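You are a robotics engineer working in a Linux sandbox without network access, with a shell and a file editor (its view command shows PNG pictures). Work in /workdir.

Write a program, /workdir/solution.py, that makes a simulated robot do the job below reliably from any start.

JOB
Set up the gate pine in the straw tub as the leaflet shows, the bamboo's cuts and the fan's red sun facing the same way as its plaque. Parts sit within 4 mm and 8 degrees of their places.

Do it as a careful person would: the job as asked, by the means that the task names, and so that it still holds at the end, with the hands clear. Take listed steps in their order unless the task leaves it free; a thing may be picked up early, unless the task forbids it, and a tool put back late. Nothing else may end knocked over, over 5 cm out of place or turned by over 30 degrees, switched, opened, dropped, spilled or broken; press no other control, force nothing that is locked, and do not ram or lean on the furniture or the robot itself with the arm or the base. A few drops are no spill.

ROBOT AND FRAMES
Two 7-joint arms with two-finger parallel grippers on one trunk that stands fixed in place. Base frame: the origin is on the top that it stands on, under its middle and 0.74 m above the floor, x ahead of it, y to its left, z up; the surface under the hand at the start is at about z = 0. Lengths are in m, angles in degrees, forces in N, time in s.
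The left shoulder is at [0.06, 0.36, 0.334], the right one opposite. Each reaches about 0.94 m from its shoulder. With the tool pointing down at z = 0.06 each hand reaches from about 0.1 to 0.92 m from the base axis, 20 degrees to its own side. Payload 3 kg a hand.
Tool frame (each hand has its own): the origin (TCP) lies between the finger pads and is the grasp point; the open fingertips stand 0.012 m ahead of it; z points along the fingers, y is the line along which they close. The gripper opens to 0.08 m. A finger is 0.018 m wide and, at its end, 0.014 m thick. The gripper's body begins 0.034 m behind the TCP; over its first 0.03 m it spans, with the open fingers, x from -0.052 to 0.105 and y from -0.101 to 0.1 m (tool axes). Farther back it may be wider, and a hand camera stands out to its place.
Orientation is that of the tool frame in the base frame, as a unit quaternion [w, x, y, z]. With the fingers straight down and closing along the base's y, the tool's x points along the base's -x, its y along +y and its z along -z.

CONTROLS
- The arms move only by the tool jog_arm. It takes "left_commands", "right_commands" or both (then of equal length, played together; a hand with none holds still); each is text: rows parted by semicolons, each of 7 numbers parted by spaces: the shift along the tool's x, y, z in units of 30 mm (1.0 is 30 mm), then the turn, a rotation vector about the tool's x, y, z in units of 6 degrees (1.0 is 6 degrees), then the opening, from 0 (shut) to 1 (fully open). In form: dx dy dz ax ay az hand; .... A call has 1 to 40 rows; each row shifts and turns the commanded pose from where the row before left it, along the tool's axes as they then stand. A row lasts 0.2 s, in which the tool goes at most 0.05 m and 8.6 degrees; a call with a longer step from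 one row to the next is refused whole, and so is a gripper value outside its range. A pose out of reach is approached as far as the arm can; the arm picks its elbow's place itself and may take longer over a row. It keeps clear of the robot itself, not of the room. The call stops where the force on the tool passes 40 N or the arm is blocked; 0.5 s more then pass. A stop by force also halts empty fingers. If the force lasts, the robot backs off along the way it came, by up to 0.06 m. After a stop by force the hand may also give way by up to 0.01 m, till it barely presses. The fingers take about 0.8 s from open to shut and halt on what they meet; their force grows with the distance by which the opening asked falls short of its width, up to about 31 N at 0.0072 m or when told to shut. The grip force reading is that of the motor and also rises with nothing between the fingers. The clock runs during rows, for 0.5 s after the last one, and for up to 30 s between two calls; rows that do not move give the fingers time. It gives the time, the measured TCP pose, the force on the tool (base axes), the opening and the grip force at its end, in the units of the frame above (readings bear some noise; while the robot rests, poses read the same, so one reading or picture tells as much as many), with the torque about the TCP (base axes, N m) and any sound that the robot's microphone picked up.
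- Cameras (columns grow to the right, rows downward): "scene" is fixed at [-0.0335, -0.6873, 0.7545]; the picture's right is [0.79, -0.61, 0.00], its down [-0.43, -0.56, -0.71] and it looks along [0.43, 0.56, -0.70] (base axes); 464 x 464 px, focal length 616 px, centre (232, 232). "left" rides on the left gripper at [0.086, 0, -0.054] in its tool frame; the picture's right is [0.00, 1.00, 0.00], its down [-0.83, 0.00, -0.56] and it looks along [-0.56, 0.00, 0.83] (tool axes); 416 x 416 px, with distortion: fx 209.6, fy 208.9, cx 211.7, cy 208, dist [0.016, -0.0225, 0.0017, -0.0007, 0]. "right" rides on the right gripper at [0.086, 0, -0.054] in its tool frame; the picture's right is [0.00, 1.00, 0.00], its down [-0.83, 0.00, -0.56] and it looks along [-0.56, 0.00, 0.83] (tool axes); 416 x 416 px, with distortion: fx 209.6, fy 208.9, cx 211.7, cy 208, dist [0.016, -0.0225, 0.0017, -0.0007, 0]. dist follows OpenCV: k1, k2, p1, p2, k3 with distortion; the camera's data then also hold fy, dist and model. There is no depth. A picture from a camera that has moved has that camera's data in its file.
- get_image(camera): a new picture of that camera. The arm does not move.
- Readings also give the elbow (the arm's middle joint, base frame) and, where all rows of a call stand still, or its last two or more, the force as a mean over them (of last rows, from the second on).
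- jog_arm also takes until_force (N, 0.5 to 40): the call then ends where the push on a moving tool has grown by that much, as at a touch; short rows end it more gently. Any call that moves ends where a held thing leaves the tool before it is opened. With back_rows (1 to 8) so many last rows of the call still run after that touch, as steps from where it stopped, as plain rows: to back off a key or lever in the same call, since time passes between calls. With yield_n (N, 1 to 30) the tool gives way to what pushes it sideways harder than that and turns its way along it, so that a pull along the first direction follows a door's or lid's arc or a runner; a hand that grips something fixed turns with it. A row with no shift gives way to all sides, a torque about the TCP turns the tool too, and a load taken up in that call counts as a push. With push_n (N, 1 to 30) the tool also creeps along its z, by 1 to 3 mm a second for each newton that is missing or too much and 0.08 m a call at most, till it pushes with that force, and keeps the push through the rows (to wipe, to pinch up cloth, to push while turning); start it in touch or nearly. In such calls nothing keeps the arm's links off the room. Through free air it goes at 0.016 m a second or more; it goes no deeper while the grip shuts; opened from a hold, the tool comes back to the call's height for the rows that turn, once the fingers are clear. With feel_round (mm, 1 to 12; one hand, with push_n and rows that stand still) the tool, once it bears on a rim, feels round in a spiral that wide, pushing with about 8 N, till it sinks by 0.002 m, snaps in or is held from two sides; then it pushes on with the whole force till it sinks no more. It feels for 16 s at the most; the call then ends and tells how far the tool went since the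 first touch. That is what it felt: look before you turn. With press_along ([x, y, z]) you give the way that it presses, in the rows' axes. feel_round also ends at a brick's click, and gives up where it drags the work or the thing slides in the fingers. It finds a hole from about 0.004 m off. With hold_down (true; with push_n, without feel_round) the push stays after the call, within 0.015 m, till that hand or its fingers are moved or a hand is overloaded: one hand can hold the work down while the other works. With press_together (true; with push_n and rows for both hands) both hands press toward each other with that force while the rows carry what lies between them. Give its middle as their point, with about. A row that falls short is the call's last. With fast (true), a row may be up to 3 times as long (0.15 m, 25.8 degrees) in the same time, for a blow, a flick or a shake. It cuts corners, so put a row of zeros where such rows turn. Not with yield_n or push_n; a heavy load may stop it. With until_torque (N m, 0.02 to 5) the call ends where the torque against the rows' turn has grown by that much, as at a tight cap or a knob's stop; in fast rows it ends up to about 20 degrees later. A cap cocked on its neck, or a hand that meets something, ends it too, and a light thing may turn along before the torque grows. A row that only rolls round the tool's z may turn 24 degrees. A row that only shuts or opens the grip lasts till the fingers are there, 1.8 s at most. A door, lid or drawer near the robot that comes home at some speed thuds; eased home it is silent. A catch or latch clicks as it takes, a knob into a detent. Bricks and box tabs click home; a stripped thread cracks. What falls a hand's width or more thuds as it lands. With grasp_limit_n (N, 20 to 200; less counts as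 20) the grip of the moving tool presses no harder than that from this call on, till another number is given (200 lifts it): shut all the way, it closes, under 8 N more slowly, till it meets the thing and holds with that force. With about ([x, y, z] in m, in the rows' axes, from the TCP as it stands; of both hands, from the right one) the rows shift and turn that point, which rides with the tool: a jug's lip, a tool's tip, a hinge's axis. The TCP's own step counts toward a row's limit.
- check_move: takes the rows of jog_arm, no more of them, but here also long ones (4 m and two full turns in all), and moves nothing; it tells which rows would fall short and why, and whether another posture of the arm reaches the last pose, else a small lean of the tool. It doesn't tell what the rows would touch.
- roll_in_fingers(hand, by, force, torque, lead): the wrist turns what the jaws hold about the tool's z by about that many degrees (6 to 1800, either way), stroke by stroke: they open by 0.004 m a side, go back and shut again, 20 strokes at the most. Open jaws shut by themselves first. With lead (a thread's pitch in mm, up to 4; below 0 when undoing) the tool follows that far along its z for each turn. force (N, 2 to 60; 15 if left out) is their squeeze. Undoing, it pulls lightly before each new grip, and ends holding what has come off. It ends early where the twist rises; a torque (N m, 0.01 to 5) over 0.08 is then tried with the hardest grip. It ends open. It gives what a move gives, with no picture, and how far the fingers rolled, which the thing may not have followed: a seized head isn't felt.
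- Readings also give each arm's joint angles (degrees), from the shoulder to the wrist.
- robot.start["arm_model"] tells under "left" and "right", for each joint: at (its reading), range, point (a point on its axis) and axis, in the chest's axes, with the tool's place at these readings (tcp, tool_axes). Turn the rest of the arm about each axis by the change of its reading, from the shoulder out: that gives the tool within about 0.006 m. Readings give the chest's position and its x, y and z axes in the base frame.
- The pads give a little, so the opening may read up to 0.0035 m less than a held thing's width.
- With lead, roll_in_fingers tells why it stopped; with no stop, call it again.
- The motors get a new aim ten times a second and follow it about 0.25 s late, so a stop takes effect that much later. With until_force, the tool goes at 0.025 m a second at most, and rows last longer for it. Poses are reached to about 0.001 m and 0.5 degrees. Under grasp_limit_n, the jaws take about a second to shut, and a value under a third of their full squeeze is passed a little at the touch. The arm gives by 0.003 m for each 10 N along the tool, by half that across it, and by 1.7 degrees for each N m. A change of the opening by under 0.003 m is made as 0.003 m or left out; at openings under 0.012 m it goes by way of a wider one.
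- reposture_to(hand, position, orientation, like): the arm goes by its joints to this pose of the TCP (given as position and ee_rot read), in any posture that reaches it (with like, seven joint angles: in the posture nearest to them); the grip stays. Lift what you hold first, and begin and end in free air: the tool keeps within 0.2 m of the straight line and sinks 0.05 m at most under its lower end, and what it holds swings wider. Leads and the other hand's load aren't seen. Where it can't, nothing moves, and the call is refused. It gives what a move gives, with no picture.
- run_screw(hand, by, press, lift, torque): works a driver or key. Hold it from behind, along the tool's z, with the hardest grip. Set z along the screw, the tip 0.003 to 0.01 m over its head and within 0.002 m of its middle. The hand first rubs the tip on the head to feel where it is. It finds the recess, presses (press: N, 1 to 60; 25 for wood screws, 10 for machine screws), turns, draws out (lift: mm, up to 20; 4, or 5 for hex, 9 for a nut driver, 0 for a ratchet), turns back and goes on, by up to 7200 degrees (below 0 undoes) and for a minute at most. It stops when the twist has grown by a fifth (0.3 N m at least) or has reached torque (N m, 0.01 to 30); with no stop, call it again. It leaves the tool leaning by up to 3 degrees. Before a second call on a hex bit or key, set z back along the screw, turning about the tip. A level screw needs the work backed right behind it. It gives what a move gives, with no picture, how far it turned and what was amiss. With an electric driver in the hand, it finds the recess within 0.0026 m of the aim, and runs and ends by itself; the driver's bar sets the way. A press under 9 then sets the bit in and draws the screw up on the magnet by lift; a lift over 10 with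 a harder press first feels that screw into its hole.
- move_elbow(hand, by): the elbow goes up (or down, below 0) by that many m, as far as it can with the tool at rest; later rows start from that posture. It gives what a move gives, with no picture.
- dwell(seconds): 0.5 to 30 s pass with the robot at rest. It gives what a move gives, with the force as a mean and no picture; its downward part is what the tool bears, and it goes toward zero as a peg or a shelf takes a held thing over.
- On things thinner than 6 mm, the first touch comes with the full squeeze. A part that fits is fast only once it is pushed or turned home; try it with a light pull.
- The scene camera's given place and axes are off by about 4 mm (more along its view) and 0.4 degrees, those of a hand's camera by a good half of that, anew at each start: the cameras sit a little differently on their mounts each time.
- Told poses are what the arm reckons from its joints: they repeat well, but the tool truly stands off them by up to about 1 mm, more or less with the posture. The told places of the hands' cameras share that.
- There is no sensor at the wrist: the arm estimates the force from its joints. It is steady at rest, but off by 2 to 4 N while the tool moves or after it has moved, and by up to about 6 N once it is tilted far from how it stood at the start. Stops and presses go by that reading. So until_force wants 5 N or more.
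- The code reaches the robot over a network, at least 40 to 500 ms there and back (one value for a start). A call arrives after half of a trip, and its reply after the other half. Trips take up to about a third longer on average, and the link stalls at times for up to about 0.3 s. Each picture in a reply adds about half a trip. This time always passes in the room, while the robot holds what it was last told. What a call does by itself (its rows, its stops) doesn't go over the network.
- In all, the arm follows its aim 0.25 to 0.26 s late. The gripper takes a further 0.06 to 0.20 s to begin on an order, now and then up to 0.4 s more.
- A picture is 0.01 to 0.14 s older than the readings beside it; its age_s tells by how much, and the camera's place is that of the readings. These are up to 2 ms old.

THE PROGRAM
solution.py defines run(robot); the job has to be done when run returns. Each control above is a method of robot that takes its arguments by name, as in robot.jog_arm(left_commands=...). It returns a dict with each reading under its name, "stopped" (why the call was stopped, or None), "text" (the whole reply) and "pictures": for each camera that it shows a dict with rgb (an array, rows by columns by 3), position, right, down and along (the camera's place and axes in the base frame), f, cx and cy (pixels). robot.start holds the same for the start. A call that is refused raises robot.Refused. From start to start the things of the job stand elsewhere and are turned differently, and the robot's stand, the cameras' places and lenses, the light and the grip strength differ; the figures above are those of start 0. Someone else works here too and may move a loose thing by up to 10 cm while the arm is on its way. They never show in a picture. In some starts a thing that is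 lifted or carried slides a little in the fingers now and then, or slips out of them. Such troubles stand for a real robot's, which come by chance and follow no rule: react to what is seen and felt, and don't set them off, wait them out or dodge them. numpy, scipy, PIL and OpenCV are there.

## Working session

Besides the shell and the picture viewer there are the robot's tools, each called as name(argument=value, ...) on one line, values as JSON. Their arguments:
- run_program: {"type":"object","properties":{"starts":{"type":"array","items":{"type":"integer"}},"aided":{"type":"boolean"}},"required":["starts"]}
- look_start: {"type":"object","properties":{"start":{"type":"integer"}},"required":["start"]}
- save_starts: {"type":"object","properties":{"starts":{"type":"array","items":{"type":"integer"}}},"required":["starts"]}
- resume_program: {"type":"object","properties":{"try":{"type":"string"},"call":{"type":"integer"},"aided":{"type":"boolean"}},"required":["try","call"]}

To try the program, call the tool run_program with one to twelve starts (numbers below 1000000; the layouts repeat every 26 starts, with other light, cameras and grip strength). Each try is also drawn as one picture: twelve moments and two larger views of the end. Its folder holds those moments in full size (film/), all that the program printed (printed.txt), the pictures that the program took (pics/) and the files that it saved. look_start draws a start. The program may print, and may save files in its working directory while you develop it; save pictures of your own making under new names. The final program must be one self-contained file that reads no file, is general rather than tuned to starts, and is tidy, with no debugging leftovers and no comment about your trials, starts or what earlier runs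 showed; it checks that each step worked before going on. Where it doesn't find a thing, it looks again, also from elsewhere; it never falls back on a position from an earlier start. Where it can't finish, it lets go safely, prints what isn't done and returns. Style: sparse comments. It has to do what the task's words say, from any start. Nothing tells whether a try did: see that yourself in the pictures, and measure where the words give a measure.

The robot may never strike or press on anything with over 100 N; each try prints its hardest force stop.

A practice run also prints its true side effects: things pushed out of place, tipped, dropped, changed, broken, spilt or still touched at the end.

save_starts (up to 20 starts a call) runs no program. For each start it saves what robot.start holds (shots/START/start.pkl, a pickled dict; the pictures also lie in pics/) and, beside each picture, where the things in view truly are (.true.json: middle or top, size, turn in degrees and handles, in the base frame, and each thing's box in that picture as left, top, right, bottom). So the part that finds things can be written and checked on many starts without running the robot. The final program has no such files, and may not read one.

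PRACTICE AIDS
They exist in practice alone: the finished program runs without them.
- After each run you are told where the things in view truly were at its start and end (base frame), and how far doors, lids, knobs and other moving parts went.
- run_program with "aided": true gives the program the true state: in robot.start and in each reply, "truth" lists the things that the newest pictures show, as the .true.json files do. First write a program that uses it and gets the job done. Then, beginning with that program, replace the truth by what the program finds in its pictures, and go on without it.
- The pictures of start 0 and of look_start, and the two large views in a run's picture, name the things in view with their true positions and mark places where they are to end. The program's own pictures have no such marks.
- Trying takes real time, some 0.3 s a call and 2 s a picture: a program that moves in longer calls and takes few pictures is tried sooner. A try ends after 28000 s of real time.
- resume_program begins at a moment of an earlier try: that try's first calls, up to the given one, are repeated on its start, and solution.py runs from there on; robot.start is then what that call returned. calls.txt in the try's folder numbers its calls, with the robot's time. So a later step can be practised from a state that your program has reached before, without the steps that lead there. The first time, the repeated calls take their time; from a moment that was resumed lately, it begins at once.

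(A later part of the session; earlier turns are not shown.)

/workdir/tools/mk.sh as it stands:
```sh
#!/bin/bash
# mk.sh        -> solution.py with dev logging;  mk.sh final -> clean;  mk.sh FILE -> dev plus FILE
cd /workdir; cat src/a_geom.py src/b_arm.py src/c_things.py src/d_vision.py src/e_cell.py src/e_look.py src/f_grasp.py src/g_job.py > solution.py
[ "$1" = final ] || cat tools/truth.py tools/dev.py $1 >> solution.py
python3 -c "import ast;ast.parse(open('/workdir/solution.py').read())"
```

run_program(starts=[400,401,402,403,404,405,406,407,408,409,410,411], aided=false)

```text
start 400: the program ran to its end; ended at 1535 s after 706 calls; force stops 0; side effects: none; picture: runs/034_start400/film.png
truly, at the start (base frame, m): straw tub middle [0.415, 0.067, 0.038], turned -1.0 degrees; tall bamboo pole middle [0.423, 0.328, 0.125], turned -31.0 degrees; medium bamboo pole middle [0.445, 0.278, 0.108], turned -106.0 degrees; short bamboo pole middle [0.401, 0.379, 0.09], turned -46.0 degrees; straw rope ring middle [0.211, 0.271, 0.007], turned -132.0 degrees; pine sprig middle [0.208, -0.227, 0.018], turned 154.0 degrees; pine sprig middle [0.351, -0.319, 0.019], turned 120.0 degrees; berry sprig middle [0.165, 0.106, 0.018], turned 127.0 degrees; ornamental cabbage middle [0.221, -0.114, 0.015], turned -149.0 degrees; gold fan middle [0.36, -0.22, 0.069], turned -115.0 degrees; pole stand middle [0.423, 0.328, 0.02], turned -66.0 degrees; leaflet middle [0.663, 0.121, 0.133], turned -86.0 degrees; twine ball middle [0.66, -0.41, 0.035], turned -90.0 degrees; sprig stand middle [0.32, -0.15, 0.021], turned -90.0 degrees
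truly, at the end (base frame, m): straw tub middle [0.415, 0.067, 0.038], turned -1.0 degrees; tall bamboo pole middle [0.416, 0.092, 0.147], turned 0.0 degrees; medium bamboo pole middle [0.398, 0.059, 0.13], turned 0.0 degrees; short bamboo pole middle [0.433, 0.06, 0.112], turned 0.0 degrees; straw rope ring middle [0.415, 0.07, 0.082], turned 93.0 degrees; pine sprig middle [0.481, 0.093, 0.108], turned 136.0 degrees; pine sprig middle [0.349, 0.095, 0.108], turned 36.0 degrees; berry sprig middle [0.357, 0.031, 0.091], turned 77.0 degrees; ornamental cabbage middle [0.415, -0.001, 0.078], turned -165.0 degrees; gold fan middle [0.472, 0.029, 0.093], turned -2.0 degrees
The gate pine is set up.

start 401: the program ran to its end; ended at 1914 s after 769 calls; force stops 0; side effects: none; picture: runs/034_start401/film.png
truly, at the start (base frame, m): straw tub middle [0.359, 0.016, 0.038], turned -87.0 degrees; tall bamboo pole middle [0.424, 0.234, 0.125], turned -76.0 degrees; medium bamboo pole middle [0.404, 0.182, 0.108], turned -151.0 degrees; short bamboo pole middle [0.444, 0.285, 0.09], turned -91.0 degrees; straw rope ring middle [0.168, 0.177, 0.007], turned 125.0 degrees; pine sprig middle [0.459, -0.136, 0.019], turned 115.0 degrees; pine sprig middle [0.161, -0.192, 0.019], turned 167.0 degrees; berry sprig middle [0.132, 0.006, 0.018], turned 143.0 degrees; ornamental cabbage middle [0.414, -0.221, 0.037], turned -94.0 degrees; gold fan middle [0.399, -0.346, 0.069], turned -104.0 degrees; pole stand middle [0.424, 0.234, 0.02], turned -111.0 degrees; leaflet middle [0.654, 0.013, 0.133], turned -92.0 degrees; sprig stand middle [0.347, -0.285, 0.021], turned -79.0 degrees; twine ball middle [0.66, -0.51, 0.035], turned -90.0 degrees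; clay flower pot middle [0.66, 0.53, 0.07], turned -90.0 degrees
truly, at the end (base frame, m): straw tub middle [0.359, 0.016, 0.038], turned -87.0 degrees; tall bamboo pole middle [0.384, 0.018, 0.147], turned -87.0 degrees; medium bamboo pole middle [0.35, 0.034, 0.13], turned -88.0 degrees; short bamboo pole middle [0.352, -0.002, 0.112], turned -89.0 degrees; straw rope ring middle [0.361, 0.016, 0.082], turned 95.0 degrees; pine sprig middle [0.382, 0.083, 0.108], turned -59.0 degrees; pine sprig middle [0.389, -0.048, 0.108], turned -3.0 degrees; berry sprig middle [0.318, 0.071, 0.091], turned -2.0 degrees; ornamental cabbage middle [0.292, 0.013, 0.078], turned 80.0 degrees; gold fan middle [0.324, -0.043, 0.093], turned -86.0 degrees
the pine has moved
The gate pine is set up.

start 402: the program ran to its end; ended at 1744 s after 811 calls; force stops 0; side effects: none; picture: runs/034_start402/film.png
truly, at the start (base frame, m): straw tub middle [0.347, -0.01, 0.038], turned -90.0 degrees; tall bamboo pole middle [0.34, 0.252, 0.125], turned -52.0 degrees; medium bamboo pole middle [0.343, 0.197, 0.108], turned -127.0 degrees; short bamboo pole middle [0.338, 0.307, 0.09], turned -67.0 degrees; straw rope ring middle [0.146, 0.151, 0.007], turned 103.0 degrees; pine sprig middle [0.481, -0.011, 0.019], turned 159.0 degrees; pine sprig middle [0.186, -0.258, 0.019], turned -156.0 degrees; berry sprig middle [0.165, -0.061, 0.018], turned -170.0 degrees; ornamental cabbage middle [0.376, -0.423, 0.014], turned -102.0 degrees; gold fan middle [0.427, -0.291, 0.069], turned -112.0 degrees; leaflet middle [0.645, -0.018, 0.133], turned -91.0 degrees; sprig stand middle [0.383, -0.223, 0.021], turned -87.0 degrees; twine ball middle [0.66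, -0.51, 0.035], turned -90.0 degrees; pole stand middle [0.34, 0.252, 0.02], turned -87.0 degrees
truly, at the end (base frame, m): straw tub middle [0.324, -0.016, 0.038], turned -91.0 degrees; tall bamboo pole middle [0.348, -0.016, 0.147], turned -91.0 degrees; medium bamboo pole middle [0.315, 0.001, 0.13], turned -89.0 degrees; short bamboo pole middle [0.316, -0.034, 0.112], turned -94.0 degrees; straw rope ring middle [0.33, -0.015, 0.082], turned 73.0 degrees; pine sprig middle [0.35, -0.082, 0.108], turned -179.0 degrees; pine sprig middle [0.349, 0.049, 0.108], turned -76.0 degrees; berry sprig middle [0.288, 0.041, 0.091], turned -115.0 degrees; ornamental cabbage middle [0.256, -0.015, 0.078], turned -162.0 degrees; gold fan middle [0.286, -0.073, 0.093], turned -91.0 degrees
The gate pine is set up.

start 403: the program ran to its end; ended at 1540 s after 697 calls; force stops 0; side effects: none; picture: runs/034_start403/film.png
truly, at the start (base frame, m): straw tub middle [0.38, 0.01, 0.038], turned -95.0 degrees; tall bamboo pole middle [0.411, 0.25, 0.125], turned -30.0 degrees; medium bamboo pole middle [0.435, 0.2, 0.108], turned -105.0 degrees; short bamboo pole middle [0.388, 0.299, 0.09], turned -45.0 degrees; straw rope ring middle [0.132, 0.154, 0.007], turned -30.0 degrees; pine sprig middle [0.142, -0.185, 0.019], turned -162.0 degrees; pine sprig middle [0.502, -0.295, 0.019], turned 4.0 degrees; berry sprig middle [0.154, 0.061, 0.018], turned -93.0 degrees; ornamental cabbage middle [0.401, -0.181, 0.037], turned 124.0 degrees; gold fan middle [0.36, -0.32, 0.069], turned -115.0 degrees; leaflet middle [0.65, 0.06, 0.133], turned -86.0 degrees; twine ball middle [0.66, -0.51, 0.035], turned -90.0 degrees; pole stand middle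 [0.411, 0.25, 0.02], turned -65.0 degrees; sprig stand middle [0.32, -0.25, 0.021], turned -90.0 degrees; clay flower pot middle [0.66, 0.53, 0.07], turned -90.0 degrees
truly, at the end (base frame, m): straw tub middle [0.38, 0.01, 0.038], turned -95.0 degrees; tall bamboo pole middle [0.404, 0.007, 0.147], turned -96.0 degrees; medium bamboo pole middle [0.374, 0.028, 0.13], turned -96.0 degrees; short bamboo pole middle [0.371, -0.006, 0.112], turned -98.0 degrees; straw rope ring middle [0.384, 0.011, 0.082], turned -50.0 degrees; pine sprig middle [0.413, 0.074, 0.108], turned -108.0 degrees; pine sprig middle [0.401, -0.057, 0.108], turned -135.0 degrees; berry sprig middle [0.348, 0.069, 0.091], turned 9.0 degrees; ornamental cabbage middle [0.314, 0.017, 0.078], turned -72.0 degrees; gold fan middle [0.338, -0.043, 0.093], turned -96.0 degrees
The gate pine is set up.

start 404: the program ran to its end; ended at 1814 s after 724 calls; force stops 1, the hardest at 40 N; side effects: none; picture: runs/034_start404/film.png
truly, at the start (base frame, m): straw tub middle [0.38, 0.1, 0.038], turned 95.0 degrees; tall bamboo pole middle [0.369, 0.333, 0.125], turned -71.0 degrees; medium bamboo pole middle [0.353, 0.28, 0.108], turned -146.0 degrees; short bamboo pole middle [0.384, 0.385, 0.09], turned -86.0 degrees; straw rope ring middle [0.187, 0.252, 0.007], turned -35.0 degrees; pine sprig middle [0.153, 0.037, 0.019], turned 74.0 degrees; pine sprig middle [0.432, -0.332, 0.019], turned -91.0 degrees; berry sprig middle [0.106, -0.199, 0.018], turned -13.0 degrees; ornamental cabbage middle [0.403, -0.086, 0.014], turned 174.0 degrees; gold fan middle [0.36, -0.22, 0.069], turned -115.0 degrees; pole stand middle [0.369, 0.333, 0.02], turned -106.0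 degrees; leaflet middle [0.648, 0.079, 0.133], turned -94.0 degrees; twine ball middle [0.66, -0.41, 0.035], turned -90.0 degrees; clay flower pot middle [0.66, 0.63, 0.07], turned -90.0 degrees
truly, at the end (base frame, m): straw tub middle [0.38, 0.1, 0.038], turned 95.0 degrees; tall bamboo pole middle [0.355, 0.097, 0.147], turned 95.0 degrees; medium bamboo pole middle [0.389, 0.083, 0.13], turned 95.0 degrees; short bamboo pole middle [0.387, 0.117, 0.112], turned 95.0 degrees; straw rope ring middle [0.376, 0.097, 0.082], turned 79.0 degrees; pine sprig middle [0.348, 0.163, 0.108], turned -35.0 degrees; pine sprig middle [0.357, 0.03, 0.108], turned -161.0 degrees; berry sprig middle [0.422, 0.045, 0.091], turned 94.0 degrees; ornamental cabbage middle [0.446, 0.105, 0.078], turned -140.0 degrees; gold fan middle [0.412, 0.159, 0.093], turned 95.0 degrees
The gate pine is set up.

start 405: the program ran to its end; ended at 1679 s after 668 calls; force stops 0; side effects: none; picture: runs/034_start405/film.png
truly, at the start (base frame, m): straw tub middle [0.386, 0.111, 0.038], turned 6.0 degrees; tall bamboo pole middle [0.403, 0.354, 0.125], turned -65.0 degrees; medium bamboo pole middle [0.394, 0.3, 0.108], turned -140.0 degrees; short bamboo pole middle [0.412, 0.409, 0.09], turned -80.0 degrees; straw rope ring middle [0.132, 0.2, 0.007], turned -95.0 degrees; pine sprig middle [0.153, 0.063, 0.019], turned 66.0 degrees; pine sprig middle [0.143, -0.169, 0.018], turned -157.0 degrees; berry sprig middle [0.143, -0.082, 0.017], turned 96.0 degrees; ornamental cabbage middle [0.515, -0.059, 0.014], turned -38.0 degrees; gold fan middle [0.36, -0.22, 0.069], turned -115.0 degrees; pole stand middle [0.403, 0.354, 0.02], turned -100.0 degrees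; leaflet middle [0.621, 0.232, 0.133], turned -86.0 degrees; sprig stand middle [0.32, -0.15, 0.021], turned -90.0 degrees
truly, at the end (base frame, m): straw tub middle [0.386, 0.111, 0.038], turned 6.0 degrees; tall bamboo pole middle [0.384, 0.136, 0.147], turned 5.0 degrees; medium bamboo pole middle [0.37, 0.101, 0.13], turned 6.0 degrees; short bamboo pole middle [0.403, 0.104, 0.112], turned 6.0 degrees; straw rope ring middle [0.386, 0.114, 0.082], turned 74.0 degrees; pine sprig middle [0.448, 0.145, 0.108], turned -31.0 degrees; pine sprig middle [0.318, 0.132, 0.108], turned 127.0 degrees; berry sprig middle [0.332, 0.067, 0.091], turned 141.0 degrees; ornamental cabbage middle [0.392, 0.044, 0.078], turned 157.0 degrees; gold fan middle [0.447, 0.08, 0.093], turned 5.0 degrees
The gate pine is set up.

start 406: the program ran to its end; ended at 1777 s after 797 calls; force stops 1, the hardest at 40 N; side effects: none; picture: runs/034_start406/film.png
truly, at the start (base frame, m): straw tub middle [0.347, -0.11, 0.038], turned -90.0 degrees; tall bamboo pole middle [0.433, 0.12, 0.125], turned -33.0 degrees; medium bamboo pole middle [0.454, 0.069, 0.108], turned -108.0 degrees; short bamboo pole middle [0.412, 0.171, 0.09], turned -48.0 degrees; straw rope ring middle [0.168, 0.153, 0.007], turned -102.0 degrees; pine sprig middle [0.176, -0.015, 0.019], turned 111.0 degrees; pine sprig middle [0.476, -0.087, 0.019], turned 1.0 degrees; berry sprig middle [0.208, -0.406, 0.018], turned -29.0 degrees; ornamental cabbage middle [0.196, -0.261, 0.014], turned -119.0 degrees; gold fan middle [0.463, -0.38, 0.069], turned -90.0 degrees; leaflet middle [0.662, -0.021, 0.133], turned -84.0 degrees; pole stand middle [0.433, 0.12, 0.02], turned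 -68.0 degrees; sprig stand middle [0.397, -0.333, 0.021], turned -65.0 degrees; clay flower pot middle [0.66, 0.43, 0.07], turned -90.0 degrees
truly, at the end (base frame, m): straw tub middle [0.347, -0.11, 0.038], turned -90.0 degrees; tall bamboo pole middle [0.372, -0.11, 0.147], turned -90.0 degrees; medium bamboo pole middle [0.339, -0.093, 0.13], turned -91.0 degrees; short bamboo pole middle [0.338, -0.127, 0.112], turned -91.0 degrees; straw rope ring middle [0.35, -0.11, 0.082], turned -93.0 degrees; pine sprig middle [0.374, -0.045, 0.108], turned -32.0 degrees; pine sprig middle [0.374, -0.176, 0.108], turned 100.0 degrees; berry sprig middle [0.31, -0.053, 0.091], turned -34.0 degrees; ornamental cabbage middle [0.281, -0.109, 0.078], turned 76.0 degrees; gold fan middle [0.31, -0.167, 0.093], turned -90.0 degrees
The gate pine is set up.

start 407: the program ran to its end; ended at 1791 s after 771 calls; force stops 0; side effects: none; picture: runs/034_start407/film.png
truly, at the start (base frame, m): straw tub middle [0.381, -0.023, 0.038], turned 5.0 degrees; tall bamboo pole middle [0.316, 0.198, 0.125], turned -44.0 degrees; medium bamboo pole middle [0.327, 0.144, 0.108], turned -119.0 degrees; short bamboo pole middle [0.305, 0.252, 0.09], turned -59.0 degrees; straw rope ring middle [0.162, 0.162, 0.007], turned 116.0 degrees; pine sprig middle [0.147, -0.018, 0.019], turned 114.0 degrees; pine sprig middle [0.15, -0.098, 0.019], turned -30.0 degrees; berry sprig middle [0.246, -0.113, 0.018], turned -61.0 degrees; ornamental cabbage middle [0.421, -0.26, 0.015], turned 72.0 degrees; gold fan middle [0.321, -0.325, 0.069], turned -113.0 degrees; leaflet middle [0.604, -0.011, 0.133], turned -91.0 degrees; pole stand middle [0.316, 0.198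, 0.02], turned -79.0 degrees; sprig stand middle [0.279, -0.256, 0.021], turned -88.0 degrees; twine ball middle [0.61, -0.51, 0.035], turned -90.0 degrees; clay flower pot middle [0.61, 0.53, 0.07], turned -90.0 degrees
truly, at the end (base frame, m): straw tub middle [0.381, -0.023, 0.038], turned 5.0 degrees; tall bamboo pole middle [0.378, 0.002, 0.147], turned 6.0 degrees; medium bamboo pole middle [0.365, -0.032, 0.13], turned 6.0 degrees; short bamboo pole middle [0.398, -0.03, 0.112], turned 7.0 degrees; straw rope ring middle [0.381, -0.02, 0.082], turned 102.0 degrees; pine sprig middle [0.312, -0.002, 0.108], turned 47.0 degrees; pine sprig middle [0.444, 0.011, 0.108], turned 1.0 degrees; berry sprig middle [0.327, -0.065, 0.091], turned 100.0 degrees; ornamental cabbage middle [0.387, -0.089, 0.078], turned 41.0 degrees; gold fan middle [0.442, -0.054, 0.093], turned 5.0 degrees
the medium pole slipped out of the right hand
The gate pine is set up.

start 408: the program ran to its end; ended at 1649 s after 633 calls; force stops 0; side effects: none; picture: runs/034_start408/film.png
truly, at the start (base frame, m): straw tub middle [0.181, -0.036, 0.038], turned 84.0 degrees; tall bamboo pole middle [0.371, 0.223, 0.125], turned -53.0 degrees; medium bamboo pole middle [0.372, 0.168, 0.108], turned -128.0 degrees; short bamboo pole middle [0.369, 0.278, 0.09], turned -68.0 degrees; straw rope ring middle [0.132, 0.162, 0.007], turned -94.0 degrees; pine sprig middle [0.537, -0.215, 0.019], turned 175.0 degrees; pine sprig middle [0.424, -0.452, 0.019], turned 85.0 degrees; berry sprig middle [0.386, -0.037, 0.018], turned 31.0 degrees; ornamental cabbage middle [0.461, -0.352, 0.014], turned -78.0 degrees; gold fan middle [0.347, -0.33, 0.069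], turned -117.0 degrees; leaflet middle [0.588, 0.113, 0.133], turned -88.0 degrees; twine ball middle [0.66, -0.51, 0.035], turned -90.0 degrees; sprig stand middle [0.309, -0.259, 0.021], turned -92.0 degrees; pole stand middle [0.371, 0.223, 0.02], turned -88.0 degrees
truly, at the end (base frame, m): straw tub middle [0.181, -0.036, 0.038], turned 84.0 degrees; tall bamboo pole middle [0.157, -0.034, 0.147], turned 86.0 degrees; medium bamboo pole middle [0.188, -0.055, 0.13], turned 87.0 degrees; short bamboo pole middle [0.191, -0.02, 0.112], turned 84.0 degrees; straw rope ring middle [0.177, -0.036, 0.082], turned 158.0 degrees; pine sprig middle [0.148, -0.099, 0.108], turned 20.0 degrees; pine sprig middle [0.162, 0.032, 0.108], turned -11.0 degrees; berry sprig middle [0.212, -0.097, 0.091], turned 168.0 degrees; ornamental cabbage middle [0.248, -0.043, 0.078], turned -116.0 degrees; gold fan middle [0.224, 0.016, 0.093], turned 84.0 degrees
The gate pine is set up.

start 409: the program ran to its end; ended at 1811 s after 706 calls; force stops 0; side effects: none; picture: runs/034_start409/film.png
truly, at the start (base frame, m): straw tub middle [0.384, 0.011, 0.038], turned 93.0 degrees; tall bamboo pole middle [0.322, 0.267, 0.125], turned -29.0 degrees; medium bamboo pole middle [0.346, 0.218, 0.108], turned -104.0 degrees; short bamboo pole middle [0.298, 0.317, 0.09], turned -44.0 degrees; straw rope ring middle [0.145, 0.206, 0.007], turned -127.0 degrees; pine sprig middle [0.458, -0.351, 0.019], turned -17.0 degrees; pine sprig middle [0.186, -0.216, 0.019], turned 180.0 degrees; berry sprig middle [0.16, -0.027, 0.018], turned 139.0 degrees; ornamental cabbage middle [0.438, -0.166, 0.014], turned 171.0 degrees; gold fan middle [0.355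, -0.322, 0.069], turned -112.0 degrees; leaflet middle [0.64, 0.011, 0.133], turned -94.0 degrees; sprig stand middle [0.311, -0.255, 0.021], turned -87.0 degrees; clay flower pot middle [0.66, 0.53, 0.07], turned -90.0 degrees; pole stand middle [0.322, 0.267, 0.02], turned -64.0 degrees
truly, at the end (base frame, m): straw tub middle [0.384, 0.011, 0.038], turned 93.0 degrees; tall bamboo pole middle [0.359, 0.009, 0.147], turned 93.0 degrees; medium bamboo pole middle [0.393, -0.005, 0.13], turned 93.0 degrees; short bamboo pole middle [0.391, 0.028, 0.112], turned 93.0 degrees; straw rope ring middle [0.382, 0.01, 0.082], turned 123.0 degrees; pine sprig middle [0.361, -0.055, 0.108], turned -152.0 degrees; pine sprig middle [0.355, 0.076, 0.108], turned -8.0 degrees; berry sprig middle [0.425, -0.044, 0.091], turned -90.0 degrees; ornamental cabbage middle [0.45, 0.014, 0.078], turned 95.0 degrees; gold fan middle [0.419, 0.07, 0.093], turned 94.0 degrees
The gate pine is set up.

start 410: the program ran to its end; ended at 1860 s after 835 calls; force stops 0; side effects: none; picture: runs/034_start410/film.png
truly, at the start (base frame, m): straw tub middle [0.18, 0.037, 0.038], turned -116.0 degrees; tall bamboo pole middle [0.354, 0.316, 0.125], turned -25.0 degrees; medium bamboo pole middle [0.382, 0.268, 0.108], turned -100.0 degrees; short bamboo pole middle [0.327, 0.364, 0.09], turned -40.0 degrees; straw rope ring middle [0.194, 0.268, 0.007], turned 99.0 degrees; pine sprig middle [0.418, -0.064, 0.019], turned -117.0 degrees; pine sprig middle [0.383, 0.03, 0.019], turned -89.0 degrees; berry sprig middle [0.389, -0.173, 0.018], turned 97.0 degrees; ornamental cabbage middle [0.435, -0.26, 0.014], turned -98.0 degrees; gold fan middle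 [0.259, -0.267, 0.069], turned -114.0 degrees; clay flower pot middle [0.61, 0.58, 0.07], turned -90.0 degrees; leaflet middle [0.578, 0.072, 0.133], turned -89.0 degrees; pole stand middle [0.354, 0.316, 0.02], turned -60.0 degrees; twine ball middle [0.61, -0.46, 0.035], turned -90.0 degrees
truly, at the end (base frame, m): straw tub middle [0.18, 0.037, 0.038], turned -116.0 degrees; tall bamboo pole middle [0.202, 0.027, 0.147], turned -116.0 degrees; medium bamboo pole middle [0.179, 0.056, 0.13], turned -116.0 degrees; short bamboo pole middle [0.165, 0.026, 0.112], turned -116.0 degrees; straw rope ring middle [0.181, 0.035, 0.082], turned 33.0 degrees; pine sprig middle [0.176, -0.034, 0.108], turned -133.0 degrees; pine sprig middle [0.232, 0.084, 0.108], turned -64.0 degrees; berry sprig middle [0.17, 0.105, 0.091], turned 33.0 degrees; ornamental cabbage middle [0.119, 0.066, 0.078], turned -160.0 degrees; gold fan middle [0.122, 0.002, 0.093], turned -115.0 degrees
The gate pine is set up.

start 411: the program ran to its end; ended at 1385 s after 622 calls; force stops 0; side effects: none; picture: runs/034_start411/film.png
truly, at the start (base frame, m): straw tub middle [0.347, -0.01, 0.038], turned -90.0 degrees; tall bamboo pole middle [0.335, 0.28, 0.125], turned -40.0 degrees; medium bamboo pole middle [0.349, 0.227, 0.108], turned -115.0 degrees; short bamboo pole middle [0.321, 0.333, 0.09], turned -55.0 degrees; straw rope ring middle [0.18, 0.208, 0.007], turned 13.0 degrees; pine sprig middle [0.448, 0.1, 0.019], turned 0.0 degrees; pine sprig middle [0.439, -0.201, 0.019], turned 173.0 degrees; ornamental cabbage middle [0.489, -0.384, 0.015], turned 126.0 degrees; gold fan middle [0.354, -0.346, 0.069], turned -111.0 degrees; leaflet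 middle [0.668, 0.086, 0.133], turned -88.0 degrees; pole stand middle [0.335, 0.28, 0.02], turned -75.0 degrees; twine ball middle [0.66, -0.51, 0.035], turned -90.0 degrees; clay flower pot middle [0.66, 0.53, 0.07], turned -90.0 degrees; sprig stand middle [0.31, -0.279, 0.021], turned -86.0 degrees
truly, at the end (base frame, m): straw tub middle [0.347, -0.01, 0.038], turned -90.0 degrees; tall bamboo pole middle [0.489, -0.471, 0.014], turned 119.0 degrees; medium bamboo pole middle [0.341, 0.212, 0.108], turned -66.0 degrees; short bamboo pole middle [0.321, 0.333, 0.09], turned -55.0 degrees; straw rope ring middle [0.18, 0.208, 0.007], turned 13.0 degrees; pine sprig middle [0.448, 0.1, 0.019], turned 0.0 degrees; pine sprig middle [0.439, -0.201, 0.019], turned 173.0 degrees; berry sprig middle [0.158, -0.011, 0.018], turned -165.0 degrees; ornamental cabbage middle [0.489, -0.384, 0.015], turned 126.0 degrees; gold fan middle [0.354, -0.346, 0.069], turned -111.0 degrees
the medium pole slipped out of the right hand
the right arm did not get through: stopped in row 4 (right hand): the force on the tool changed by as much as was asked; the commanded pose now lies on the row's line, as far along as the tool got
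the right arm has no way down with the medium pole
the right arm did not get through: stopped in row 4 (right hand): the force on the tool changed by as much as was asked; the commanded pose now lies on the row's line, as far along as the tool got
the right arm did not get through: stopped in row 4 (right hand): the force on the tool changed by as much as was asked; the commanded pose now lies on the row's line, as far along as the tool got
the right arm did not get through: out of reach
the right arm did not get through: stopped in row 4 (right hand): the force on the tool changed by as much as was asked; the commanded pose now lies on the row's line, as far along as the tool got
the right arm did not get through: stopped in row 4 (right hand): the force on the tool changed by as much as was asked; the commanded pose now lies on the row's line, as far along as the tool got
the right arm did not get through: out of reach
the right arm did not get through: stopped in row 4 (right hand): the force on the tool changed by as much as was asked; the commanded pose now lies on the row's line, as far along as the tool got
the right arm did not get through: out of reach
the right arm did not get through: stopped in row 3 (right hand): the force on the tool changed by as much as was asked; the commanded pose now lies on the row's line, as far along as the tool got
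the right arm did not get through: stopped in row 14 (right hand): the arm was blocked (forearm on something outside); the commanded pose is now the measured one
the right arm did not get through: stopped in row 4 (right hand): the force on the tool changed by as much as was asked; the commanded pose now lies on the row's line, as far along as the tool got
Not done: medium pole, short pole, left pine, right pine, fan, cabbage, berry, ring
```

```bash
cd /workdir; cp -r /tmp/src_034 /workdir/src_034 2>/dev/null; ls runs/034_start411 | head; ls runs/034_start411/pics | wc -l; head -c 1500 runs/034_start411/calls.txt; echo; grep -n -i "stop\|block" runs/034_start411/calls.txt | cut -c1-220 | head -50
```

```text
calls.txt
film
film.png
pics
printed.txt
solution.py
336
1 1.0 s jog_arm
2 1.9 s jog_arm
3 6.2 s reposture_to
4 10.9 s reposture_to
5 15.2 s reposture_to
6 15.2 s get_image
7 22.3 s reposture_to
8 22.4 s get_image
9 27.7 s reposture_to
10 30.5 s reposture_to
11 30.6 s get_image
12 35.7 s reposture_to
13 38.3 s reposture_to
14 38.5 s get_image
15 44.8 s reposture_to
16 49.0 s reposture_to
17 49.1 s get_image
18 56.1 s reposture_to
19 56.1 s get_image
20 61.4 s reposture_to
21 64.2 s reposture_to
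22 64.3 s get_image
23 69.3 s reposture_to
24 72.0 s reposture_to
25 72.1 s get_image
26 78.5 s reposture_to
27 110.1 s reposture_to
28 111.7 s reposture_to
29 111.8 s get_image
30 115.7 s reposture_to
31 115.8 s get_image
32 119.1 s reposture_to
33 119.2 s get_image
34 122.4 s reposture_to
35 125.4 s reposture_to
36 128.0 s reposture_to
37 128.1 s get_image
38 131.8 s reposture_to
39 131.8 s get_image
40 134.1 s reposture_to
41 134.1 s get_image
42 137.1 s reposture_to
43 140.2 s reposture_to
44 140.2 s get_image
45 142.9 s reposture_to
46 145.7 s reposture_to
47 145.8 s get_image
48 152.2 s reposture_to
49 154.7 s reposture_to
50 154.8 s get_image
51 157.4 s reposture_to
52 160.2 s reposture_to
53 160.3 s get_image
54 165.3 s jog_arm
55 167.3 s reposture_to
56 168.3 s jog_arm
57 168.4 s get_image
58 172.8 s jog_arm
59 174.2 s jog_arm
60 176.4 s jog_arm
61 176.4 s get_image
62 178.4 s jog_arm
63 180.6 s reposture_to
64 180.7 s get_image
65 184.3 s reposture_to
66 185.5 s reposture_to
67 186.5 s jog_arm
68 186.5 s get_image
69 187.9 s jog_ar
```

View /workdir/runs/034_start411/film.png

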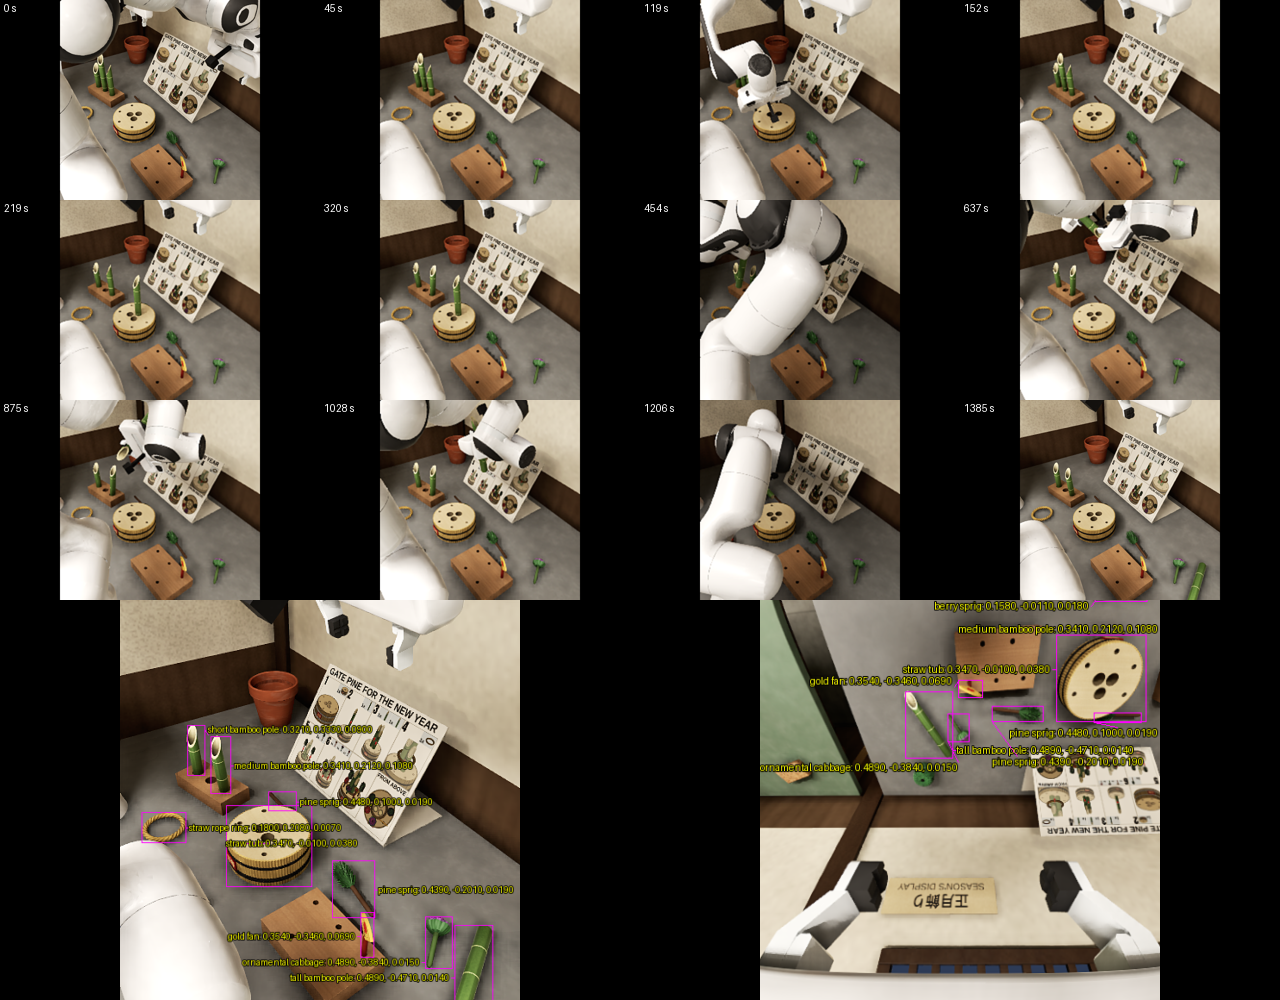

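```bash
cd /workdir && tools/mk.sh && sed -n '69,200p' runs/034_start411/calls.txt | awk '{printf "%s:%s:%s ",$1,$2,substr($4,1,3)}'; ls runs/034_start411/pics | grep png | sed -n '20,60p' | tr '\n' ' '
```

```text
69:187.9:jog 70:190.8:rep 71:193.7:rep 72:194.8:jog 73:194.9:get 74:200.1:jog 75:200.2:get 76:204.0:jog 77:205.1:jog 78:208.5:jog 79:209.7:jog 80:212.8:rep 81:214.2:jog 82:215.0:jog 83:219.1:rep 84:223.3:rep 85:226.8:rep 86:230.2:rep 87:231.2:jog 88:231.3:get 89:232.7:jog 90:236.2:rep 91:239.0:rep 92:241.3:rep 93:242.5:jog 94:242.5:get 95:255.6:jog 96:258.2:rep 97:261.5:rep 98:264.4:rep 99:265.4:jog 100:265.4:get 101:266.7:jog 102:270.8:rep 103:271.5:jog 104:271.6:get 105:277.3:jog 106:279.6:rep 107:282.1:rep 108:283.2:jog 109:283.3:get 110:287.2:jog 111:288.4:jog 112:289.8:jog 113:291.1:jog 114:293.3:rep 115:295.5:rep 116:297.3:jog 117:299.2:rep 118:299.2:get 119:302.6:rep 120:303.8:jog 121:303.8:get 122:305.4:jog 123:307.6:rep 124:309.7:rep 125:309.9:get 126:312.8:rep 127:315.5:rep 128:315.5:get 129:319.9:rep 130:321.8:rep 131:321.8:get 132:325.2:rep 133:325.2:get 134:327.5:rep 135:329.6:rep 136:329.6:get 137:332.6:rep 138:335.3:rep 139:335.4:get 140:339.8:rep 141:353.6:rep 142:354.3:jog 143:354.4:get 144:355.5:jog 145:358.5:rep 146:360.6:rep 147:362.1:rep 148:363.0:jog 149:363.1:get 150:366.7:jog 151:368.7:rep 152:370.3:rep 153:372.1:rep 154:373.5:jog 155:373.6:get 156:378.8:jog 157:380.8:rep 158:383.1:rep 159:387.6:rep 160:388.5:jog 161:388.6:get 162:394.6:jog 163:396.0:rep 164:397.2:rep 165:397.2:get 166:408.2:jog 167:411.7:rep 168:411.8:get 169:416.1:jog 170:418.0:jog 171:420.1:jog 172:420.2:get 173:422.2:jog 174:426.1:rep 175:428.3:rep 176:430.4:rep 177:431.9:rep 178:432.8:jog 179:432.9:get 180:435.6:rep 181:436.4:jog 182:436.4:get 183:437.5:jog 184:440.9:rep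 185:441.0:get 186:445.3:jog 187:448.3:rep 188:448.4:get 189:452.8:jog 190:454.4:rep 191:457.3:rep 192:460.8:rep 193:460.9:get 194:464.2:rep 195:464.2:get 196:467.6:rep 197:468.4:jog 198:468.5:get 199:473.1:jog 200:474.9:rep 066_left.png 069_left.png 074_left.png 079_right.png 082_left.png 087_right.png 093_right.png 095_right.png 111_right.png 117_right.png 124_right.png 129_right.png 134_right.png 144_left.png 148_left.png 152_left.png 155_left.png 159_right.png 161_right.png 164_right.png 167_right.png 172_right.png 179_right.png 185_right.png 192_right.png 196_right.png 200_right.png 204_left.png 212_right.png 215_left.png 218_left.png 221_left.png 227_right.png 229_left.png 232_left.png 235_left.png 236_right.png 244_right.png 246_left.png 249_right.png 254_right.png 
```

run_program(starts=[411,404,406], aided=true)

```text
start 411: the program ran to its end; ended at 1570 s after 755 calls; force stops 0; side effects: none; picture: runs/035_start411/film.png
truly, at the start (base frame, m): straw tub middle [0.347, -0.01, 0.038], turned -90.0 degrees; tall bamboo pole middle [0.335, 0.28, 0.125], turned -40.0 degrees; medium bamboo pole middle [0.349, 0.227, 0.108], turned -115.0 degrees; short bamboo pole middle [0.321, 0.333, 0.09], turned -55.0 degrees; straw rope ring middle [0.18, 0.208, 0.007], turned 13.0 degrees; pine sprig middle [0.448, 0.1, 0.019], turned 0.0 degrees; pine sprig middle [0.439, -0.201, 0.019], turned 173.0 degrees; ornamental cabbage middle [0.489, -0.384, 0.015], turned 126.0 degrees; gold fan middle [0.354, -0.346, 0.069], turned -111.0 degrees; leaflet middle [0.668, 0.086, 0.133], turned -88.0 degrees; pole stand middle [0.335, 0.28, 0.02], turned -75.0 degrees; twine ball middle [0.66, -0.51, 0.035], turned -90.0 degrees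; clay flower pot middle [0.66, 0.53, 0.07], turned -90.0 degrees; sprig stand middle [0.31, -0.279, 0.021], turned -86.0 degrees
truly, at the end (base frame, m): straw tub middle [0.347, -0.01, 0.038], turned -90.0 degrees; tall bamboo pole middle [0.373, -0.011, 0.147], turned -85.0 degrees; medium bamboo pole middle [0.339, 0.007, 0.13], turned -89.0 degrees; short bamboo pole middle [0.34, -0.027, 0.112], turned -91.0 degrees; straw rope ring middle [0.35, -0.01, 0.082], turned 41.0 degrees; pine sprig middle [0.374, 0.056, 0.108], turned 168.0 degrees; pine sprig middle [0.376, -0.077, 0.108], turned -161.0 degrees; berry sprig middle [0.31, 0.048, 0.091], turned -130.0 degrees; ornamental cabbage middle [0.28, -0.01, 0.078], turned -125.0 degrees; gold fan middle [0.31, -0.068, 0.093], turned -91.0 degrees
The gate pine is set up.

start 404: the program ran to its end; ended at 2023 s after 835 calls; force stops 0; side effects: none; picture: runs/035_start404/film.png
truly, at the start (base frame, m): straw tub middle [0.38, 0.1, 0.038], turned 95.0 degrees; tall bamboo pole middle [0.369, 0.333, 0.125], turned -71.0 degrees; medium bamboo pole middle [0.353, 0.28, 0.108], turned -146.0 degrees; short bamboo pole middle [0.384, 0.385, 0.09], turned -86.0 degrees; straw rope ring middle [0.187, 0.252, 0.007], turned -35.0 degrees; pine sprig middle [0.153, 0.037, 0.019], turned 74.0 degrees; pine sprig middle [0.432, -0.332, 0.019], turned -91.0 degrees; berry sprig middle [0.106, -0.199, 0.018], turned -13.0 degrees; ornamental cabbage middle [0.403, -0.086, 0.014], turned 174.0 degrees; gold fan middle [0.36, -0.22, 0.069], turned -115.0 degrees; pole stand middle [0.369, 0.333, 0.02], turned -106.0 degrees; leaflet middle [0.648, 0.079, 0.133], turned -94.0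 degrees; twine ball middle [0.66, -0.41, 0.035], turned -90.0 degrees; clay flower pot middle [0.66, 0.63, 0.07], turned -90.0 degrees
truly, at the end (base frame, m): straw tub middle [0.38, 0.1, 0.038], turned 95.0 degrees; tall bamboo pole middle [0.355, 0.097, 0.147], turned 95.0 degrees; medium bamboo pole middle [0.389, 0.083, 0.13], turned 95.0 degrees; short bamboo pole middle [0.387, 0.117, 0.112], turned 95.0 degrees; straw rope ring middle [0.377, 0.098, 0.082], turned 118.0 degrees; pine sprig middle [0.348, 0.163, 0.108], turned -27.0 degrees; pine sprig middle [0.358, 0.032, 0.108], turned -137.0 degrees; berry sprig middle [0.422, 0.045, 0.091], turned 90.0 degrees; ornamental cabbage middle [0.446, 0.105, 0.078], turned 170.0 degrees; gold fan middle [0.412, 0.16, 0.093], turned 99.0 degrees
the left arm did not get through: stopped in row 14 (left hand): the force on the tool changed by as
The gate pine is set up.

start 406: the program ran to its end; ended at 2000 s after 873 calls; force stops 0; side effects: none; picture: runs/035_start406/film.png
truly, at the start (base frame, m): straw tub middle [0.347, -0.11, 0.038], turned -90.0 degrees; tall bamboo pole middle [0.433, 0.12, 0.125], turned -33.0 degrees; medium bamboo pole middle [0.454, 0.069, 0.108], turned -108.0 degrees; short bamboo pole middle [0.412, 0.171, 0.09], turned -48.0 degrees; straw rope ring middle [0.168, 0.153, 0.007], turned -102.0 degrees; pine sprig middle [0.176, -0.015, 0.019], turned 111.0 degrees; pine sprig middle [0.476, -0.087, 0.019], turned 1.0 degrees; berry sprig middle [0.208, -0.406, 0.018], turned -29.0 degrees; ornamental cabbage middle [0.196, -0.261, 0.014], turned -119.0 degrees; gold fan middle [0.463, -0.38, 0.069], turned -90.0 degrees; leaflet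 middle [0.662, -0.021, 0.133], turned -84.0 degrees; pole stand middle [0.433, 0.12, 0.02], turned -68.0 degrees; sprig stand middle [0.397, -0.333, 0.021], turned -65.0 degrees; clay flower pot middle [0.66, 0.43, 0.07], turned -90.0 degrees
truly, at the end (base frame, m): straw tub middle [0.347, -0.11, 0.038], turned -90.0 degrees; tall bamboo pole middle [0.372, -0.109, 0.147], turned -89.0 degrees; medium bamboo pole middle [0.339, -0.093, 0.13], turned -90.0 degrees; short bamboo pole middle [0.339, -0.126, 0.112], turned -91.0 degrees; straw rope ring middle [0.348, -0.11, 0.082], turned 87.0 degrees; pine sprig middle [0.374, -0.044, 0.108], turned -40.0 degrees; pine sprig middle [0.374, -0.177, 0.108], turned 68.0 degrees; berry sprig middle [0.31, -0.052, 0.091], turned -37.0 degrees; ornamental cabbage middle [0.281, -0.111, 0.078], turned 73.0 degrees; gold fan middle [0.309, -0.167, 0.093], turned -90.0 degrees
The gate pine is set up.
```

```bash
cd /workdir; ls; wc -l src/*; diff -r src src_034 && echo same; cat tools/mk.sh
```

```text
layouts.pkl
pics
runs
shots
solution.py
src
src_034
start0
tools
view
   214 src/a_geom.py
   263 src/b_arm.py
    81 src/c_things.py
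   513 src/d_vision.py
   177 src/e_cell.py
   358 src/e_look.py
   425 src/f_grasp.py
   258 src/g_job.py
  2289 total
same
#!/bin/bash
# mk.sh        -> solution.py with dev logging;  mk.sh final -> clean;  mk.sh FILE -> dev plus FILE
cd /workdir; cat src/a_geom.py src/b_arm.py src/c_things.py src/d_vision.py src/e_cell.py src/e_look.py src/f_grasp.py src/g_job.py > solution.py
[ "$1" = final ] || cat tools/truth.py tools/dev.py $1 >> solution.py
python3 -c "import ast;ast.parse(open('/workdir/solution.py').read())"
```

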